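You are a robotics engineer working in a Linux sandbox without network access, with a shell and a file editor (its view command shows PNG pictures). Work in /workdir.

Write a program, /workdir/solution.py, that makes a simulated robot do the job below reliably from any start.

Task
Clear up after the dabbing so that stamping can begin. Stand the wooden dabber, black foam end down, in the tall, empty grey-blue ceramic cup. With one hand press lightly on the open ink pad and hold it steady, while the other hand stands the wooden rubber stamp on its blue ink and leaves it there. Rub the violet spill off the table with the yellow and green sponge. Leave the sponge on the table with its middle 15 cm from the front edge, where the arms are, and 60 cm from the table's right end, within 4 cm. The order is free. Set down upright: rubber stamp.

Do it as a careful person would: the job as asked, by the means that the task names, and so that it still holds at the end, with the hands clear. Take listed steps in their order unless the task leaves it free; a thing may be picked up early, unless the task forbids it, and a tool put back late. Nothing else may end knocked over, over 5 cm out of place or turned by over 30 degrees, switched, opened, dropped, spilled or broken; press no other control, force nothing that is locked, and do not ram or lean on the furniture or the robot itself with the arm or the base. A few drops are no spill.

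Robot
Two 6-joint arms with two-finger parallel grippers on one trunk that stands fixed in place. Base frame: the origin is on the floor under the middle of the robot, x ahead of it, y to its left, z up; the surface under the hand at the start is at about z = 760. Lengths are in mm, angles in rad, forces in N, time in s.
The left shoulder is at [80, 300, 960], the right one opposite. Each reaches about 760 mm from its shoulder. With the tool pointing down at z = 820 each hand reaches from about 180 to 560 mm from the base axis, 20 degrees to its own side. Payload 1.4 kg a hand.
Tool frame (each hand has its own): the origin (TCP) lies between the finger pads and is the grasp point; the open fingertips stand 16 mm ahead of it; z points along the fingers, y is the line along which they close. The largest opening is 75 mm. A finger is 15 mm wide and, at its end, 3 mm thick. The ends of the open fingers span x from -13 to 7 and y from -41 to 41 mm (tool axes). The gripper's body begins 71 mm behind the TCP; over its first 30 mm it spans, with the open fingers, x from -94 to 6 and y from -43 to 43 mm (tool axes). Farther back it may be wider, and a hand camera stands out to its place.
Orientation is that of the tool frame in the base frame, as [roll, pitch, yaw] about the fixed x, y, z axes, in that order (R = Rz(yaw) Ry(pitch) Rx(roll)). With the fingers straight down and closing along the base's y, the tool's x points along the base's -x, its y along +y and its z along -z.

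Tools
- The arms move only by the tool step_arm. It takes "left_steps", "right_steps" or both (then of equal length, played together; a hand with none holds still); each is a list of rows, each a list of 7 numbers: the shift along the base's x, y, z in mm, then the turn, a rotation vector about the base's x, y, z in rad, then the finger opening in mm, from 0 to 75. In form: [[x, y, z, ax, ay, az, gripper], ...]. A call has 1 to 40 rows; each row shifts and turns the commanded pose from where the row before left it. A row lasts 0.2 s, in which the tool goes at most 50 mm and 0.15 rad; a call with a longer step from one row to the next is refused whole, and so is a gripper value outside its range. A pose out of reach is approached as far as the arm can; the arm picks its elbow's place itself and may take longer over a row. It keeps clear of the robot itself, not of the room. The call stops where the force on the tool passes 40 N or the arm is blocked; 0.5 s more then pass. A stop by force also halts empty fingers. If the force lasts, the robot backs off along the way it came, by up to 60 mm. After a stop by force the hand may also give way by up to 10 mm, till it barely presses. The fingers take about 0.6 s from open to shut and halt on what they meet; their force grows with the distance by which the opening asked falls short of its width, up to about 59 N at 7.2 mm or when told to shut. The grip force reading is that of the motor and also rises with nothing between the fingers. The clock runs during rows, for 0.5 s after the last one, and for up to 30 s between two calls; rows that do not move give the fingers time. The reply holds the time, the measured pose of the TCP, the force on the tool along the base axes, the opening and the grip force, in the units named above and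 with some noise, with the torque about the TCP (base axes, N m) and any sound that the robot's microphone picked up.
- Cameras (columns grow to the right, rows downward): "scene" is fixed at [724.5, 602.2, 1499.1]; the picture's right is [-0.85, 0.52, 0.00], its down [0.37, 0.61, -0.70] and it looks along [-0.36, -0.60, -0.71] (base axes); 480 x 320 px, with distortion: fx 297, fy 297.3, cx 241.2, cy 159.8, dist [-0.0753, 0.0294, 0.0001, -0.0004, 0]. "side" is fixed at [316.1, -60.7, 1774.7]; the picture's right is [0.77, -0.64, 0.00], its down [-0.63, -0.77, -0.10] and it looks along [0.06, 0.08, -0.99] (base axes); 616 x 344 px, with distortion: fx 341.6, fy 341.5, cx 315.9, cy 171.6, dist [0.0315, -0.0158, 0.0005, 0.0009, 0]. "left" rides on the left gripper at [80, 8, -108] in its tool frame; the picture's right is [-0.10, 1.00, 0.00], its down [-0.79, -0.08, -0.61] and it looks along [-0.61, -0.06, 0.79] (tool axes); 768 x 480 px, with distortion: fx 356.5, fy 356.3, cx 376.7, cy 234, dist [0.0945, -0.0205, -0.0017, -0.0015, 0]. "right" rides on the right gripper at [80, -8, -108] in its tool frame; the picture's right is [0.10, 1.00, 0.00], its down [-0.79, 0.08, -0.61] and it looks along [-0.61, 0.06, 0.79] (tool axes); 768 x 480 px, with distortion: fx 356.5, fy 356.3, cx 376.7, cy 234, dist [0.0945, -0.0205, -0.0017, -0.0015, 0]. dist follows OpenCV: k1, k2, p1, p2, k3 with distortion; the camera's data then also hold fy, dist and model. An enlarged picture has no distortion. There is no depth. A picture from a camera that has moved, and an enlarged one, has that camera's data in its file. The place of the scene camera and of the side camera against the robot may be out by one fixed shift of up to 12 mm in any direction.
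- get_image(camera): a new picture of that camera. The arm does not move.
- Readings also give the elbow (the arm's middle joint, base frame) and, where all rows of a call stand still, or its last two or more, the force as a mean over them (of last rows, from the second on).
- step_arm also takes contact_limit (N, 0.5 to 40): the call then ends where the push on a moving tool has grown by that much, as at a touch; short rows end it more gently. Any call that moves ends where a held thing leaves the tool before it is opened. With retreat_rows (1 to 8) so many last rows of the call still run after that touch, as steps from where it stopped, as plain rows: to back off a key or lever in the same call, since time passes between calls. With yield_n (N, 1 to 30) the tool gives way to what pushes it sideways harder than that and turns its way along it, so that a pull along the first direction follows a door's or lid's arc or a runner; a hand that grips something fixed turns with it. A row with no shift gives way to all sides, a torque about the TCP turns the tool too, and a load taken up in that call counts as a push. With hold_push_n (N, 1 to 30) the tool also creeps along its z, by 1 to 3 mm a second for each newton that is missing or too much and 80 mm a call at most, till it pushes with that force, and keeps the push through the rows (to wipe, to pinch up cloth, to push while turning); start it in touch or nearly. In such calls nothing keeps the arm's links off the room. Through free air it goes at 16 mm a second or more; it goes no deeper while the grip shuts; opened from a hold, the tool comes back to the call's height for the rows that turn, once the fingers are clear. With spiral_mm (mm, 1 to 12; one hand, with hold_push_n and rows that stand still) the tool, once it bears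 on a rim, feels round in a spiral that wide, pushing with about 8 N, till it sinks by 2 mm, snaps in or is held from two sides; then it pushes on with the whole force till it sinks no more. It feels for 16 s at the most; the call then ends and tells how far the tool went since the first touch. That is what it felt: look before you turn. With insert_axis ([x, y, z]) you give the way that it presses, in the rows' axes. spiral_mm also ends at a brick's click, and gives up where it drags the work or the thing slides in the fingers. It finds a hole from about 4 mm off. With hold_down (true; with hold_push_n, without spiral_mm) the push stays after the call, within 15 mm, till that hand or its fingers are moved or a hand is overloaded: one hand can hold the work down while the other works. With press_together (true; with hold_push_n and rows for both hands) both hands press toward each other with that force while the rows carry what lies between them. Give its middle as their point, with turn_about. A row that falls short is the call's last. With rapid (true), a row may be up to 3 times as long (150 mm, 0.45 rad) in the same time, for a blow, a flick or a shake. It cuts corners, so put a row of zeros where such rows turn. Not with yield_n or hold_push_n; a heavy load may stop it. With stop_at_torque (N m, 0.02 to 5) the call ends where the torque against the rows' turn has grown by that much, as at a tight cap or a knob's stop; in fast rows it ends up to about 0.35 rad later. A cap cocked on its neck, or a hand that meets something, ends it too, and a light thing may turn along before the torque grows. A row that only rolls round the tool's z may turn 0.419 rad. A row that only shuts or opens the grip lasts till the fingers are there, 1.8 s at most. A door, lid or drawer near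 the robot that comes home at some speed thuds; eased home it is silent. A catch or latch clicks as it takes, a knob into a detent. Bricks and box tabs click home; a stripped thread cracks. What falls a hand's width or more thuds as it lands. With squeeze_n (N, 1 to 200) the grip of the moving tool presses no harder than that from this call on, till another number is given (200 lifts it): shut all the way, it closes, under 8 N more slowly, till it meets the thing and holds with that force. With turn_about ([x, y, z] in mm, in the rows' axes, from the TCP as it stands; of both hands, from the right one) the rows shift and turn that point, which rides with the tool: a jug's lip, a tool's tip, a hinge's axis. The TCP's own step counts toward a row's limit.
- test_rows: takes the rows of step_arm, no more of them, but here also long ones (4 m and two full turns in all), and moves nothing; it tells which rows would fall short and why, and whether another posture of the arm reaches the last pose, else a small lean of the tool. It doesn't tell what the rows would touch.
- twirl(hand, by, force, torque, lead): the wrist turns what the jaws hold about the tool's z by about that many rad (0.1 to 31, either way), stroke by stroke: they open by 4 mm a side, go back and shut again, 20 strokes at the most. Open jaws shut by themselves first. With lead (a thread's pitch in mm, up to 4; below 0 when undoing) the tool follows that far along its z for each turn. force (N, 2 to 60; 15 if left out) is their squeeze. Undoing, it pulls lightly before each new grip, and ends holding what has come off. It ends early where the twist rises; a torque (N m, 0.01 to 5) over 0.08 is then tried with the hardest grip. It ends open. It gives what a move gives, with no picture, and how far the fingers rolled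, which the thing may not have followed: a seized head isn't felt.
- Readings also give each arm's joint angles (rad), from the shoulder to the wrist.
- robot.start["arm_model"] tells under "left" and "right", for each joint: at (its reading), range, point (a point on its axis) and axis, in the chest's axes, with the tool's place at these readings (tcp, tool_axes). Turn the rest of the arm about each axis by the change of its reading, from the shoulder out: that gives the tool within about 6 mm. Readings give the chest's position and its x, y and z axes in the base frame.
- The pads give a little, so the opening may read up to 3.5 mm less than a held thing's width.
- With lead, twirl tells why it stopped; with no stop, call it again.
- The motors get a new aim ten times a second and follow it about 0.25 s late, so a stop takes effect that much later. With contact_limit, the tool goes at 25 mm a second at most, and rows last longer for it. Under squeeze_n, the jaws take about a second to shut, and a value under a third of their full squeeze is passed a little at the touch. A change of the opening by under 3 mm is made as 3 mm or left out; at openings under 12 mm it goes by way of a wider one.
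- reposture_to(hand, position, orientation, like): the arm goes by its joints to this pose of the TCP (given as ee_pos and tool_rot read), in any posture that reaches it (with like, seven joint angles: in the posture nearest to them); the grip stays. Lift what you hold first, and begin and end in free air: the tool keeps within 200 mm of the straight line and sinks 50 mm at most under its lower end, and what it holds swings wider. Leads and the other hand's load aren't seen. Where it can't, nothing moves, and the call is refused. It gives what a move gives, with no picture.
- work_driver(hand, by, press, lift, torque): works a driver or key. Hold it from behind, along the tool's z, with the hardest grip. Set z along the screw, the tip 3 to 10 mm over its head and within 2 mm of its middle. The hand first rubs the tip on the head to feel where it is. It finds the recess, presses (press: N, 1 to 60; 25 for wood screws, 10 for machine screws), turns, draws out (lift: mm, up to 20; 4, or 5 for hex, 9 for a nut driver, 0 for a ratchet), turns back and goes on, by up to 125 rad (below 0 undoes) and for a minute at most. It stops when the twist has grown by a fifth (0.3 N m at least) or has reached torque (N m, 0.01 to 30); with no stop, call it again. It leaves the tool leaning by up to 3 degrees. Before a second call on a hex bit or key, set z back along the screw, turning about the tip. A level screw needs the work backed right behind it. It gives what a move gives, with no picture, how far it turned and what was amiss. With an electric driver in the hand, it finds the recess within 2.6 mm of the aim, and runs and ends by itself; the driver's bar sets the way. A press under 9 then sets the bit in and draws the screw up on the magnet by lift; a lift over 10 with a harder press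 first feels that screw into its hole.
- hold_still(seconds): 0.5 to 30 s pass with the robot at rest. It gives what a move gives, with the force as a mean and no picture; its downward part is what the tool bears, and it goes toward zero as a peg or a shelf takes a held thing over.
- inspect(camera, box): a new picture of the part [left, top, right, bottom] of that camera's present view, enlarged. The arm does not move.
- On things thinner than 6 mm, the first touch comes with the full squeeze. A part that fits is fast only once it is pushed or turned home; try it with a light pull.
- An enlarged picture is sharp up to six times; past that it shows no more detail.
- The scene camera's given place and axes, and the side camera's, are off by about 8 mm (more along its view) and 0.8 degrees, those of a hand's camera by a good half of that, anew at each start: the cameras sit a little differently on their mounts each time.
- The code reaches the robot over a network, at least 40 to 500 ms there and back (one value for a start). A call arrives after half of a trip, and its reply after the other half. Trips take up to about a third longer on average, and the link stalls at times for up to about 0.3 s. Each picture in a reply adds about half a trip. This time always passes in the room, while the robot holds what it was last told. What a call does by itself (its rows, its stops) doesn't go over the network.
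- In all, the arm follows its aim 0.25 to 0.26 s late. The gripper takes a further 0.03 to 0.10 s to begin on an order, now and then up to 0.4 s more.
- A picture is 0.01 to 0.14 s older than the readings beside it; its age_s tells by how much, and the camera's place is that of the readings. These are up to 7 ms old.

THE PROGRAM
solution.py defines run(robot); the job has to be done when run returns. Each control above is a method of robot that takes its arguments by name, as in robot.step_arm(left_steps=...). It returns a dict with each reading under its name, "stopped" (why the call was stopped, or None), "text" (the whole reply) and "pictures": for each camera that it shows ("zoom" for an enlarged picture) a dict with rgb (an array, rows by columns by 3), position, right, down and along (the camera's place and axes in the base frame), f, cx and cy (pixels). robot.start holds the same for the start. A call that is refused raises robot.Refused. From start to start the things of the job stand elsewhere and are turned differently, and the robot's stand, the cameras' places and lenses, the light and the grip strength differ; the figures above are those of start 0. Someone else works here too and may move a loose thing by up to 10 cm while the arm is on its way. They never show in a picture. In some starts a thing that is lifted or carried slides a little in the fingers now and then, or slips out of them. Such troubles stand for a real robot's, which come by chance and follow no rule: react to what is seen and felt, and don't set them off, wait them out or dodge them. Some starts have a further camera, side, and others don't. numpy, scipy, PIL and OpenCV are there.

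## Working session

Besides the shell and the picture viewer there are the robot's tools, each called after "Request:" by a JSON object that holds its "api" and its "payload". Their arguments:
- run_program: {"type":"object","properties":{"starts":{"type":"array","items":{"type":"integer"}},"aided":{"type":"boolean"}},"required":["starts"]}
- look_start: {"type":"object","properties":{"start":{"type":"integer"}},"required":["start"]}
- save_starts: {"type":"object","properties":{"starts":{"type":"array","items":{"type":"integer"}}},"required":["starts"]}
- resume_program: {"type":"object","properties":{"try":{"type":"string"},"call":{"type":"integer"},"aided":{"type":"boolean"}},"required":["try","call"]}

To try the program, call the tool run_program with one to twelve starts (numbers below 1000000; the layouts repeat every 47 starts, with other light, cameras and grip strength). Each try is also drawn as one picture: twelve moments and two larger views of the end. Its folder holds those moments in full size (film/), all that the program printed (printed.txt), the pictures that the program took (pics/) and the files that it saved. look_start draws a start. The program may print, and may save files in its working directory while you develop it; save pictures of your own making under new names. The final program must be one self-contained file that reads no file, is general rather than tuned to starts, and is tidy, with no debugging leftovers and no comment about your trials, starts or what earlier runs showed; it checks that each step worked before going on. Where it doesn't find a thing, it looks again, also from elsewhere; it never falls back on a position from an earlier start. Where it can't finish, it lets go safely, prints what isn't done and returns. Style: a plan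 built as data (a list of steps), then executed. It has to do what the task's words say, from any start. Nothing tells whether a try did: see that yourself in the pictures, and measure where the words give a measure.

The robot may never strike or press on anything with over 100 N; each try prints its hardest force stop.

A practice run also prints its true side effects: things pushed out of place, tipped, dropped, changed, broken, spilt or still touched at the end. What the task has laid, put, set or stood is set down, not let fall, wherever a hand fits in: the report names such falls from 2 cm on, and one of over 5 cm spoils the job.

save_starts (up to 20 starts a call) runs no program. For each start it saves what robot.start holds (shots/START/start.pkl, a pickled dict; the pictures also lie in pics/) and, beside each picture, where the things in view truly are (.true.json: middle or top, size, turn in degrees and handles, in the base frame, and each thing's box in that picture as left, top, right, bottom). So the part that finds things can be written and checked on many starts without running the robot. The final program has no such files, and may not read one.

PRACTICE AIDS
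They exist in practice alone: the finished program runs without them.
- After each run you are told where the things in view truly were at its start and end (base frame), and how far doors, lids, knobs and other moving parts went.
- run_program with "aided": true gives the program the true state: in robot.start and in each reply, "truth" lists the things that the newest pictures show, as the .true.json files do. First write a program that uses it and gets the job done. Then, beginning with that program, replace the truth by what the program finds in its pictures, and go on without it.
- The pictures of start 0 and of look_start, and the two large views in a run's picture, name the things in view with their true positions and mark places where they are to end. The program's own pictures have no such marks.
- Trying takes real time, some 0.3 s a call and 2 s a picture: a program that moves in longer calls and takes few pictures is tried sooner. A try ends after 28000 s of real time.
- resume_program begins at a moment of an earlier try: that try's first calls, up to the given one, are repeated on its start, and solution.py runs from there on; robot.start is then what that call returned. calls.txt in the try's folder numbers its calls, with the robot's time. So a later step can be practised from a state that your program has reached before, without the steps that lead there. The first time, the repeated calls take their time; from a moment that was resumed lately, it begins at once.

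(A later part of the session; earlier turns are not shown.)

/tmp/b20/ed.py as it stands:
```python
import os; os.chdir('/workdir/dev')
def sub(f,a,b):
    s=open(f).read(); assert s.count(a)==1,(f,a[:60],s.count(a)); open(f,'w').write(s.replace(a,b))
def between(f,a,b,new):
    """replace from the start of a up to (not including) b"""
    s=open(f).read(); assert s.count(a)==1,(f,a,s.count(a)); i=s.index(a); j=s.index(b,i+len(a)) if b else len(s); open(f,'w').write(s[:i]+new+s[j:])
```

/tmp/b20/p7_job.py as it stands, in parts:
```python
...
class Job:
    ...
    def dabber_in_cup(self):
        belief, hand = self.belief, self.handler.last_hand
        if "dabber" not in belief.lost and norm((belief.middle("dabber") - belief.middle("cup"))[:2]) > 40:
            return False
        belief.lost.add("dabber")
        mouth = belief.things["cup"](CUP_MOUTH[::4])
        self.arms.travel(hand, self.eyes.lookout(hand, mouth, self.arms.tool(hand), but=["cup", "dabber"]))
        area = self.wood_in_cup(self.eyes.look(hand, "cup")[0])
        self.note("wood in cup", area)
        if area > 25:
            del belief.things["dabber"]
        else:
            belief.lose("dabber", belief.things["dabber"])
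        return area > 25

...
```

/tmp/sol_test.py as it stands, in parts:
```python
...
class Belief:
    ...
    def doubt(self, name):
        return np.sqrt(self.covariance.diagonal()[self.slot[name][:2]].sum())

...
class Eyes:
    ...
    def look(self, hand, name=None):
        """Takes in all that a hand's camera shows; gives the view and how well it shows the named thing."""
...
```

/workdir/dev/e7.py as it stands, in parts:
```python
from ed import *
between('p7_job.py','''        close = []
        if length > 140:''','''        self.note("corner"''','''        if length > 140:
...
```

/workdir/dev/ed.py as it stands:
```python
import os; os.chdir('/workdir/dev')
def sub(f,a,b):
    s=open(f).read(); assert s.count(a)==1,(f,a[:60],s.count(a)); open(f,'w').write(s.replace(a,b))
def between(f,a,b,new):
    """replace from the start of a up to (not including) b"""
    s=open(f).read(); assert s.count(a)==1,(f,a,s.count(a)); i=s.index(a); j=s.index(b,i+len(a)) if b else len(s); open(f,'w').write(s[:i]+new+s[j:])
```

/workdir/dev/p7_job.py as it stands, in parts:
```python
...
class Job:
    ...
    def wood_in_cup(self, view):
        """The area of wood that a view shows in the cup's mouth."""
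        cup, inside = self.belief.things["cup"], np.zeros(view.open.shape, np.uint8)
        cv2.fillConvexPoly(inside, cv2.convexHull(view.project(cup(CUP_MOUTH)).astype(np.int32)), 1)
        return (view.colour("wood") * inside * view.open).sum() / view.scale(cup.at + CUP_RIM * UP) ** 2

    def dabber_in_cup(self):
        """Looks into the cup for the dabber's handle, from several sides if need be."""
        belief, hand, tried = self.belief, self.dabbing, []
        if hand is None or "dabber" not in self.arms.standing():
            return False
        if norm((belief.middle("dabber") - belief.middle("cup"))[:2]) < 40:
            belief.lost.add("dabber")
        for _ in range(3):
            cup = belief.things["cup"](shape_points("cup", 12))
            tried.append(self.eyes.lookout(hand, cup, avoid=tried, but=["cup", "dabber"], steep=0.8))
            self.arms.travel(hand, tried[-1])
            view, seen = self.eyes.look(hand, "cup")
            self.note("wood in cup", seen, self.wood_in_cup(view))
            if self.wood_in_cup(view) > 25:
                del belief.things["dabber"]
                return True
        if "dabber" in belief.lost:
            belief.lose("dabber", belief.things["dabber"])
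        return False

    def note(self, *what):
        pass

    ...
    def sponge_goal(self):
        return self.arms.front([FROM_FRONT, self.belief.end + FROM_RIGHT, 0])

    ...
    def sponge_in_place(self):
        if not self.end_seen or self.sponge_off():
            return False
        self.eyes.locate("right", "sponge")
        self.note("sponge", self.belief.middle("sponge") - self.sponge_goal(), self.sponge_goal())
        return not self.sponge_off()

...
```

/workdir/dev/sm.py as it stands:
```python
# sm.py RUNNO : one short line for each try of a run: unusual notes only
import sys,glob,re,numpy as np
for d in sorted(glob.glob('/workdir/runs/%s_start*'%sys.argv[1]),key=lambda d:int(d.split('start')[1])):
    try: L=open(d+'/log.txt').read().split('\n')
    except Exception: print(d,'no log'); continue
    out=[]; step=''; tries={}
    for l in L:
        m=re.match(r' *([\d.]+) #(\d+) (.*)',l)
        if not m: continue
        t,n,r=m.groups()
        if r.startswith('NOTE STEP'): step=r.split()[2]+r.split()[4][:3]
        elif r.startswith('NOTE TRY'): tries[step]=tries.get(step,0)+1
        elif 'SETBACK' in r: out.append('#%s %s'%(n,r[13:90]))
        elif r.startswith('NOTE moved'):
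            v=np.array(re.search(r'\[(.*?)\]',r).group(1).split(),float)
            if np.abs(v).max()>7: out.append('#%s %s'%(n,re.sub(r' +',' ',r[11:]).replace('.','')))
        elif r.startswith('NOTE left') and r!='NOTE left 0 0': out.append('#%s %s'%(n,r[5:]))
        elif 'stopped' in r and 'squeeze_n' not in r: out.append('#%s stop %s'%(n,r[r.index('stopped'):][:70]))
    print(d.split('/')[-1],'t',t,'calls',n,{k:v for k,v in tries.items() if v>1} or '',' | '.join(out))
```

Request:
{"api": "run_program", "payload": {"starts": [20022,64007,77777,132,135,128,81234,129], "aided": true}}

```text
start 20022: the program ran to its end; ended at 93 s after 73 calls; force stops 0; side effects: none; picture: runs/036_start20022/film.png
truly, at the start (base frame, mm): varnish dabber middle [439.0, 257.0, 810.0], turned -12.0 degrees; brush pot middle [576.0, -99.0, 807.0], turned 2.0 degrees; rubber stamp middle [593.0, 351.0, 799.0], turned 142.0 degrees; ink pad middle [640.0, 63.0, 768.0], turned 167.0 degrees; ink pad top [648.0, 98.0, 774.0], turned 167.0 degrees; sponge middle [442.0, -217.0, 776.0]; craft table top [738.0, -50.0, 760.0], turned -90.0 degrees; paint rag middle [687.0, -466.0, 761.0], its own corners [[606.0, -399.0, 761.0], [625.0, -546.0, 763.0], [767.0, -531.0, 767.0], [754.0, -386.0, 762.0]], 100% lying open; yellow wide brush middle [710.0, 409.0, 765.0], turned 3.0 degrees; turntable plate middle [750.0, 280.0, 801.0], turned to -0.0 degrees (shut 0.0, open 360.0); paint palette middle [744.0, -247.0, 765.0], turned -89.0 degrees; painting turntable middle [750.0, 280.0, 776.0], turned -90.0 degrees; old silver disc middle [690.0, 530.0, 761.0], turned -78.0 degrees; yellow wide brush bristles middle [803.0, 414.0, 766.0], turned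 to 0.3 degrees (shut 0.0, open 65.0); rinse jar middle [820.0, -415.0, 805.0], turned -90.0 degrees
truly, at the end (base frame, mm): varnish dabber middle [581.0, -107.0, 816.0], turned -53.0 degrees; brush pot middle [574.0, -101.0, 807.0], turned 4.0 degrees; rubber stamp middle [593.0, 351.0, 799.0], turned 142.0 degrees; ink pad middle [640.0, 63.0, 768.0], turned 167.0 degrees; ink pad top [648.0, 98.0, 774.0], turned 167.0 degrees; sponge middle [491.0, -269.0, 776.0]; craft table top [738.0, -50.0, 760.0], turned -90.0 degrees
truly, parts that move: turntable plate turns from 0 (shut) to 360 (open) degrees: -0 at the start, -0 to -0 on the way, -0 at the end; yellow wide brush bristles turns from 0 (shut) to 65 (open) degrees: 0.3 at the start, 0.3 to 0.3 on the way, 0.3 at the end; brown flat brush bristles turns from 0 (shut) to 65 (open) degrees: 0.2 at the start, 0.2 to 0.2 on the way, 0.2 at the end

start 64007: the program ran to its end; ended at 112 s after 78 calls; force stops 0; side effects: none; picture: runs/036_start64007/film.png
truly, at the start (base frame, mm): varnish dabber middle [463.0, 189.0, 810.0], turned -66.0 degrees; brush pot middle [591.0, -82.0, 807.0], turned -40.0 degrees; rubber stamp middle [490.0, 360.0, 799.0], turned 72.0 degrees; ink pad middle [629.0, 84.0, 768.0], turned 0.0 degrees; ink pad top [629.0, 48.0, 774.0], turned 0.0 degrees; sponge middle [390.0, -275.0, 776.0]; craft table top [688.0, -50.0, 760.0], turned -90.0 degrees; yellow wide brush middle [660.0, 409.0, 765.0], turned 3.0 degrees; turntable plate middle [700.0, 280.0, 801.0], turned to -0.0 degrees (shut 0.0, open 360.0); paint rag middle [637.0, -466.0, 761.0], its own corners [[556.0, -399.0, 761.0], [575.0, -546.0, 763.0], [717.0, -531.0, 767.0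], [704.0, -386.0, 762.0]], 100% lying open; paint palette middle [694.0, -247.0, 765.0], turned -89.0 degrees; painting turntable middle [700.0, 280.0, 776.0], turned -90.0 degrees; old silver disc middle [640.0, 530.0, 761.0], turned -78.0 degrees; rinse jar middle [770.0, -415.0, 805.0], turned -90.0 degrees; half-painted disc middle [746.0, -69.0, 761.0], turned 12.0 degrees
truly, at the end (base frame, mm): varnish dabber middle [593.0, -78.0, 816.0], turned -62.0 degrees; brush pot middle [589.0, -82.0, 807.0], turned -38.0 degrees; rubber stamp middle [490.0, 360.0, 799.0], turned 72.0 degrees; ink pad middle [629.0, 84.0, 768.0], turned 0.0 degrees; ink pad top [629.0, 48.0, 774.0], turned 0.0 degrees; sponge middle [438.0, -251.0, 776.0]; craft table top [688.0, -50.0, 760.0], turned -90.0 degrees
truly, parts that move: turntable plate turns from 0 (shut) to 360 (open) degrees: -0 at the start, -0 to -0 on the way, -0 at the end; brown flat brush bristles turns from 0 (shut) to 65 (open) degrees: 0.2 at the start, 0.2 to 0.2 on the way, 0.2 at the end; yellow wide brush bristles turns from 0 (shut) to 65 (open) degrees: 0.3 at the start, 0.3 to 0.3 on the way, 0.3 at the end

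start 77777: the program ran to its end; ended at 115 s after 77 calls; force stops 0; side effects: none; picture: runs/036_start77777/film.png
truly, at the start (base frame, mm): varnish dabber middle [366.0, 106.0, 810.0], turned -31.0 degrees; brush pot middle [715.0, -3.0, 807.0], turned 98.0 degrees; rubber stamp middle [431.0, 244.0, 799.0], turned 153.0 degrees; ink pad middle [508.0, 123.0, 768.0], turned 1.0 degrees; ink pad top [508.0, 87.0, 774.0], turned 1.0 degrees; sponge middle [401.0, -297.0, 776.0]; craft table top [738.0, -100.0, 760.0], turned -90.0 degrees; yellow wide brush middle [710.0, 359.0, 765.0], turned 3.0 degrees; old silver disc middle [690.0, 480.0, 761.0], turned -78.0 degrees; paint palette middle [744.0, -297.0, 765.0], turned -89.0 degrees; turntable plate middle [750.0, 230.0, 801.0], turned to -0.0 degrees (shut 0.0, open 360.0); painting turntable middle [750.0, 230.0, 776.0], turned -90.0 degrees; paint rag middle [687.0, -516.0, 761.0], its own corners [[606.0, -449.0, 761.0], [625.0, -596.0, 763.0], [767.0, -581.0, 767.0], [754.0, -436.0, 762.0]], 100% lying open; yellow wide brush bristles middle [803.0, 364.0, 766.0], turned to 0.3 degrees (shut 0.0, open 65.0); sanding block middle [700.0, 610.0, 775.0], turned -5.0 degrees
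truly, at the end (base frame, mm): varnish dabber middle [720.0, -1.0, 816.0], turned -15.0 degrees; brush pot middle [714.0, -3.0, 807.0], turned 98.0 degrees; rubber stamp middle [431.0, 244.0, 799.0], turned 153.0 degrees; ink pad middle [508.0, 123.0, 768.0], turned 1.0 degrees; ink pad top [508.0, 87.0, 774.0], turned 1.0 degrees; sponge middle [491.0, -306.0, 776.0]; craft table top [738.0, -100.0, 760.0], turned -90.0 degrees
truly, parts that move: turntable plate turns from 0 (shut) to 360 (open) degrees: -0 at the start, -0 to -0 on the way, -0 at the end; yellow wide brush bristles turns from 0 (shut) to 65 (open) degrees: 0.3 at the start, 0.3 to 0.3 on the way, 0.3 at the end; brown flat brush bristles turns from 0 (shut) to 65 (open) degrees: 0.2 at the start, 0.2 to 0.2 on the way, 0.2 at the end; blue round brush bristles turns from 0 (shut) to 65 (open) degrees: 0.3 at the start, 0.3 to 0.3 on the way, 0.3 at the end

start 132: the program ran to its end; ended at 96 s after 77 calls; force stops 0; side effects: none; picture: runs/036_start132/film.png
truly, at the start (base frame, mm): varnish dabber middle [449.0, 155.0, 810.0], turned 111.0 degrees; brush pot middle [693.0, -24.0, 807.0], turned 112.0 degrees; rubber stamp middle [605.0, 285.0, 799.0], turned -16.0 degrees; ink pad middle [584.0, 139.0, 768.0], turned 84.0 degrees; ink pad top [620.0, 135.0, 774.0], turned 84.0 degrees; sponge middle [524.0, -328.0, 776.0]; craft table top [788.0, -100.0, 760.0], turned -90.0 degrees; yellow wide brush middle [760.0, 359.0, 765.0], turned 3.0 degrees; old silver disc middle [740.0, 480.0, 761.0], turned -78.0 degrees; paint palette middle [794.0, -297.0, 765.0], turned -89.0 degrees; paint rag middle [737.0, -516.0, 761.0], its own corners [[656.0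, -449.0, 761.0], [675.0, -596.0, 763.0], [817.0, -581.0, 767.0], [804.0, -436.0, 762.0]], 100% lying open; turntable plate middle [800.0, 230.0, 801.0], turned to -0.0 degrees (shut 0.0, open 360.0); painting turntable middle [800.0, 230.0, 776.0], turned -90.0 degrees
truly, at the end (base frame, mm): varnish dabber middle [703.0, -21.0, 816.0], turned 116.0 degrees; brush pot middle [695.0, -24.0, 807.0], turned 110.0 degrees; rubber stamp middle [605.0, 285.0, 799.0], turned -16.0 degrees; ink pad middle [584.0, 139.0, 768.0], turned 84.0 degrees; ink pad top [620.0, 135.0, 774.0], turned 84.0 degrees; sponge middle [544.0, -309.0, 776.0]; craft table top [788.0, -100.0, 760.0], turned -90.0 degrees
truly, parts that move: turntable plate turns from 0 (shut) to 360 (open) degrees: -0 at the start, -0 to -0 on the way, -0 at the end; brown flat brush bristles turns from 0 (shut) to 65 (open) degrees: 0.2 at the start, 0.2 to 0.2 on the way, 0.2 at the end

start 135: the program ran to its end; ended at 111 s after 74 calls; force stops 0; side effects: none; picture: runs/036_start135/film.png
truly, at the start (base frame, mm): varnish dabber middle [318.0, 72.0, 810.0], turned 177.0 degrees; brush pot middle [626.0, -39.0, 807.0], turned -120.0 degrees; rubber stamp middle [515.0, 328.0, 799.0], turned -72.0 degrees; ink pad middle [532.0, 116.0, 768.0], turned -47.0 degrees; ink pad top [506.0, 91.0, 774.0], turned -47.0 degrees; sponge middle [380.0, -230.0, 776.0]; craft table top [688.0, -50.0, 760.0], turned -90.0 degrees; yellow wide brush middle [660.0, 409.0, 765.0], turned 3.0 degrees; paint rag middle [637.0, -466.0, 761.0], its own corners [[556.0, -399.0, 761.0], [575.0, -546.0, 763.0], [717.0, -531.0, 767.0], [704.0, -386.0, 762.0]], 100% lying open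; turntable plate middle [700.0, 280.0, 801.0], turned to -0.0 degrees (shut 0.0, open 360.0); paint palette middle [694.0, -247.0, 765.0], turned -89.0 degrees; painting turntable middle [700.0, 280.0, 776.0], turned -90.0 degrees; old silver disc middle [640.0, 530.0, 761.0], turned -78.0 degrees; yellow wide brush bristles middle [753.0, 414.0, 766.0], turned to 0.3 degrees (shut 0.0, open 65.0); rinse jar middle [770.0, -415.0, 805.0], turned -90.0 degrees; half-painted disc middle [746.0, -69.0, 761.0], turned 12.0 degrees
truly, at the end (base frame, mm): varnish dabber middle [634.0, -34.0, 816.0], turned 166.0 degrees; brush pot middle [626.0, -39.0, 807.0], turned -120.0 degrees; rubber stamp middle [515.0, 328.0, 799.0], turned -72.0 degrees; ink pad middle [532.0, 116.0, 768.0], turned -47.0 degrees; ink pad top [506.0, 91.0, 774.0], turned -47.0 degrees; sponge middle [438.0, -254.0, 776.0]; craft table top [688.0, -50.0, 760.0], turned -90.0 degrees; paint rag middle [637.0, -466.0, 761.0], its own corners [[556.0, -399.0, 761.0], [575.0, -546.0, 763.0], [717.0, -531.0, 767.0], [704.0, -386.0, 762.0]], 100% lying open
truly, parts that move: turntable plate turns from 0 (shut) to 360 (open) degrees: -0 at the start, -0 to -0 on the way, -0 at the end; yellow wide brush bristles turns from 0 (shut) to 65 (open) degrees: 0.3 at the start, 0.3 to 0.3 on the way, 0.3 at the end; brown flat brush bristles turns from 0 (shut) to 65 (open) degrees: 0.2 at the start, 0.2 to 0.2 on the way, 0.2 at the end

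start 128: the program ran to its end; ended at 101 s after 78 calls; force stops 0; side effects: none; picture: runs/036_start128/film.png
truly, at the start (base frame, mm): varnish dabber middle [388.0, 228.0, 810.0], turned -78.0 degrees; brush pot middle [666.0, -57.0, 807.0], turned -34.0 degrees; rubber stamp middle [561.0, 270.0, 799.0], turned -161.0 degrees; ink pad middle [585.0, 98.0, 768.0], turned 13.0 degrees; ink pad top [593.0, 63.0, 774.0], turned 13.0 degrees; sponge middle [382.0, -232.0, 776.0]; craft table top [738.0, -50.0, 760.0], turned -90.0 degrees; paint rag middle [687.0, -466.0, 761.0], its own corners [[606.0, -399.0, 761.0], [625.0, -546.0, 763.0], [767.0, -531.0, 767.0], [754.0, -386.0, 762.0]], 100% lying open; yellow wide brush middle [710.0, 409.0, 765.0], turned 3.0 degrees; turntable plate middle [750.0, 280.0, 801.0], turned to -0.0 degrees (shut 0.0, open 360.0); paint palette middle [744.0, -247.0, 765.0], turned -89.0 degrees; painting turntable middle [750.0, 280.0, 776.0], turned -90.0 degrees; old silver disc middle [690.0, 530.0, 761.0], turned -78.0 degrees; yellow wide brush bristles middle [803.0, 414.0, 766.0], turned to 0.3 degrees (shut 0.0, open 65.0)
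truly, at the end (base frame, mm): varnish dabber middle [686.0, -49.0, 816.0], turned -133.0 degrees; brush pot middle [670.0, -56.0, 807.0], turned -35.0 degrees; rubber stamp middle [561.0, 270.0, 799.0], turned -161.0 degrees; ink pad middle [585.0, 98.0, 768.0], turned 13.0 degrees; ink pad top [593.0, 63.0, 774.0], turned 13.0 degrees; sponge middle [492.0, -256.0, 776.0]; craft table top [738.0, -50.0, 760.0], turned -90.0 degrees
truly, parts that move: turntable plate turns from 0 (shut) to 360 (open) degrees: -0 at the start, -0 to -0 on the way, -0 at the end; yellow wide brush bristles turns from 0 (shut) to 65 (open) degrees: 0.3 at the start, 0.3 to 0.3 on the way, 0.3 at the end; brown flat brush bristles turns from 0 (shut) to 65 (open) degrees: 0.2 at the start, 0.2 to 0.2 on the way, 0.2 at the end; red liner brush bristles turns from 0 (shut) to 65 (open) degrees: 0.8 at the start, 0.8 to 0.8 on the way, 0.8 at the end

start 81234: the program ran to its end; ended at 109 s after 81 calls; force stops 0; side effects: none; picture: runs/036_start81234/film.png
truly, at the start (base frame, mm): varnish dabber middle [455.0, 115.0, 810.0], turned 61.0 degrees; brush pot middle [666.0, -85.0, 807.0], turned 39.0 degrees; rubber stamp middle [634.0, 291.0, 799.0], turned 77.0 degrees; ink pad middle [689.0, 78.0, 768.0], turned 104.0 degrees; ink pad top [724.0, 87.0, 774.0], turned 104.0 degrees; sponge middle [579.0, -205.0, 776.0]; craft table top [788.0, -100.0, 760.0], turned -90.0 degrees; yellow wide brush middle [760.0, 359.0, 765.0], turned 3.0 degrees; old silver disc middle [740.0, 480.0, 761.0], turned -78.0 degrees; paint palette middle [794.0, -297.0, 765.0], turned -89.0 degrees; turntable plate middle [800.0, 230.0, 801.0], turned to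 -0.0 degrees (shut 0.0, open 360.0); paint rag middle [737.0, -516.0, 761.0], its own corners [[656.0, -449.0, 761.0], [675.0, -596.0, 763.0], [817.0, -581.0, 767.0], [804.0, -436.0, 762.0]], 100% lying open; painting turntable middle [800.0, 230.0, 776.0], turned -90.0 degrees
truly, at the end (base frame, mm): varnish dabber middle [676.0, -82.0, 816.0], turned 59.0 degrees; brush pot middle [666.0, -85.0, 807.0], turned 39.0 degrees; rubber stamp middle [634.0, 291.0, 799.0], turned 77.0 degrees; ink pad middle [689.0, 78.0, 768.0], turned 104.0 degrees; ink pad top [724.0, 87.0, 774.0], turned 104.0 degrees; sponge middle [539.0, -308.0, 776.0]; craft table top [788.0, -100.0, 760.0], turned -90.0 degrees
truly, parts that move: turntable plate turns from 0 (shut) to 360 (open) degrees: -0 at the start, -0 to -0 on the way, -0 at the end; brown flat brush bristles turns from 0 (shut) to 65 (open) degrees: 0.2 at the start, 0.2 to 0.2 on the way, 0.2 at the end; blue round brush bristles turns from 0 (shut) to 65 (open) degrees: 0.3 at the start, 0.3 to 0.3 on the way, 0.3 at the end

start 129: the program ran to its end; ended at 121 s after 71 calls; force stops 0; side effects: none; picture: runs/036_start129/film.png
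truly, at the start (base frame, mm): varnish dabber middle [542.0, 240.0, 810.0], turned 114.0 degrees; brush pot middle [438.0, -58.0, 807.0], turned -137.0 degrees; rubber stamp middle [677.0, 195.0, 799.0], turned -95.0 degrees; ink pad middle [560.0, 30.0, 768.0], turned 152.0 degrees; ink pad top [577.0, 62.0, 774.0], turned 152.0 degrees; sponge middle [303.0, -161.0, 776.0]; craft table top [557.0, -204.0, 760.0], turned -135.0 degrees; paint palette middle [422.0, -347.0, 765.0], turned -134.0 degrees; half-painted disc middle [585.0, -258.0, 761.0], turned -33.0 degrees; brown flat brush middle [600.0, -305.0, 765.0], turned 76.0 degrees; rinse jar middle [357.0, -520.0, 805.0], turned -135.0 degrees; paint rag middle [227.0, -461.0, 761.0], its own corners [[217.0, -357.0, 761.0], [127.0, -475.0, 763.0], [237.0, -565.0, 767.0], [331.0, -453.0, 762.0]], 100% lying open; brown flat brush bristles middle [621.0, -222.0, 766.0], turned to 0.2 degrees (shut 0.0, open 65.0); blue round brush bristles middle [569.0, -504.0, 764.0], turned to 0.3 degrees (shut 0.0, open 65.0); blue round brush middle [627.0, -441.0, 764.0], turned -132.0 degrees; blue paint pot lid middle [672.0, -517.0, 827.0], turned -145.0 degrees
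truly, at the end (base frame, mm): varnish dabber middle [439.0, -60.0, 816.0], turned 76.0 degrees; brush pot middle [438.0, -58.0, 807.0], turned -137.0 degrees; rubber stamp middle [677.0, 195.0, 799.0], turned -95.0 degrees; ink pad middle [560.0, 30.0, 768.0], turned 152.0 degrees; ink pad top [577.0, 62.0, 774.0], turned 152.0 degrees; sponge middle [246.0, -162.0, 776.0]; craft table top [557.0, -204.0, 760.0], turned -135.0 degrees; paint rag middle [227.0, -461.0, 761.0], its own corners [[217.0, -357.0, 761.0], [127.0, -475.0, 763.0], [237.0, -565.0, 767.0], [331.0, -453.0, 762.0]], 100% lying open; paint palette middle [422.0, -347.0, 765.0], turned -134.0 degrees; rinse jar middle [357.0, -520.0, 805.0], turned -135.0 degrees; half-painted disc middle [585.0, -258.0, 761.0], turned -33.0 degrees; water jug middle [42.0, -651.0, 832.0], turned -75.0 degrees; brown flat brush middle [600.0, -305.0, 765.0], turned 76.0 degrees; brown flat brush bristles middle [621.0, -222.0, 766.0], turned to 0.2 degrees (shut 0.0, open 65.0); blue round brush middle [627.0, -441.0, 764.0], turned -132.0 degrees
truly, parts that move: brown flat brush bristles turns from 0 (shut) to 65 (open) degrees: 0.2 at the start, 0.2 to 0.2 on the way, 0.2 at the end; blue round brush bristles turns from 0 (shut) to 65 (open) degrees: 0.3 at the start, 0.3 to 0.3 on the way, 0.3 at the end; turntable plate turns from 0 (shut) to 360 (open) degrees: -0 at the start, -0 to -0 on the way, -0 at the end
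```

```bash
cd /workdir/dev; python3 sm.py 036; for d in /workdir/runs/036_*; do echo "${d##*start}: $(grep 'NOTE \(wood\|corner\|sponge\)' $d/log.txt | sed -E 's/.*NOTE //; s/array//g; s/ +/ /g; s/([0-9]\.[0-9])[0-9]+/\1/g' | tr '\n' '|')"; done; grep "NOTE end" /workdir/runs/036_start20022/log.txt | cut -c1-90
```

```text
036_start128 t 100.8 calls 78  
036_start129 t 120.7 calls 71  
036_start132 t 95.7 calls 77  
036_start135 t 110.8 calls 74  
036_start20022 t 92.8 calls 73  
036_start64007 t 112.3 calls 78  
036_start77777 t 114.6 calls 77  #42 varnish dabber [ 0 0 -8] to [720 -1 816] tilt 0
036_start81234 t 108.6 calls 81  
128: wood in cup 0.8 120.9|corner (([ 336. , -855.6, 760. ]), ([ 483.9, -255. , 760. ])) 8.0|sponge [ 1.6 -0.1 16. ] [ 483.9 -256.1 760. ]|
129: wood in cup 0.6 131.5|corner (([-282. , -481.1, 760. ]), ([ 246.1, -159.2, 760. ])) 6.6|sponge [ 3. 0.8 16. ] [ 244.5 -160.9 760. ]|
132: wood in cup 0.8 120.0|corner (([ 391.5, -905.6, 760. ]), ([ 535.2, -304.1, 760. ])) 7.5|sponge [ 1.2 0.2 16. ] [ 535.2 -307.6 760. ]|
135: wood in cup 0.7 179.3|corner (([ 278. , -854.8, 760. ]), ([ 432.2, -255.9, 760. ])) 5.8|sponge [-1.9 0.5 16. ] [ 432.2 -258.1 760. ]|
20022: wood in cup 0.6 39.1|corner (([ 342. , -865.7, 760. ]), ([ 492. , -265.7, 760. ])) 11.6|sponge [-0.8 -1. 16. ] [ 492. -270.2 760. ]|
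64007: wood in cup 0.5 141.3|corner (([ 292., -847., 760.]), ([ 439.9, -246.5, 760. ])) 6.0|sponge [-1. 2.3 16. ] [ 439.9 -248.4 760. ]|
77777: wood in cup 0.8 130.5|corner (([ 339. , -902.8, 760. ]), ([ 489. , -302.8, 760. ])) 8.0|sponge [ 2.8 0.9 16. ] [ 489. -308. 760.]|
81234: wood in cup 0.7 178.1|corner (([ 378.9, -902.3, 760. ]), ([ 530.9, -302.9, 760. ])) 7.7|sponge [-1.3 -2.8 16. ] [ 530.9 -304.8 760. ]|
  45.6 #43 NOTE end scene 103.7663475036621 [ 412.8 -842.5  760. ]
  45.6 #43 NOTE end side 38.01983914375305 [ 428.8 -664.2  760. ]
  49.7 #45 NOTE end right 185.15338554382322 [ 412. -888.  760.]
  51.6 #47 NOTE end right 136.09011039733886 [ 412.1 -885.2  760. ]
  53.1 #49 NOTE end right 124.81086158752441 [ 412. -887.  760.]
  53.1 #49 NOTE end right 136.09011039733886 [ 412.1 -885.2  760. ]
  53.1 #49 NOTE end right 124.45258140563965 [ 412. -887.  760.]
  53.1 #49 NOTE end scene 106.19999999999999 [ 410.5 -842.6  760. ]
  53.1 #49 NOTE end side 0.0 [ 412. -888.  760.]
```

```bash
cd /workdir/dev; python3 - <<'EOF'
from ed import *
sub('p7_job.py','''            view, seen = self.eyes.look(hand, "cup")
            self.note("wood in cup", seen, self.wood_in_cup(view))
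            if self.wood_in_cup(view) > 25:''','''            area = self.wood_in_cup(self.eyes.look(hand, "cup")[0])
            self.note("wood in cup", area)
            if area > 25:''')
sub('p7_job.py','''self.sponge_goal(), self.sponge_goal())''','''self.sponge_goal(), self.sponge_goal(), self.belief.doubt("end"))''')
EOF
echo "dict()" > cfg.txt; mkdir -p bak/b24; cp p*.py bak/b24/; python3 build.py /tmp/sol_test.py; python3 -c "print(300048%47)"
```

```text
2026 lines; longer than 120: []
0
```

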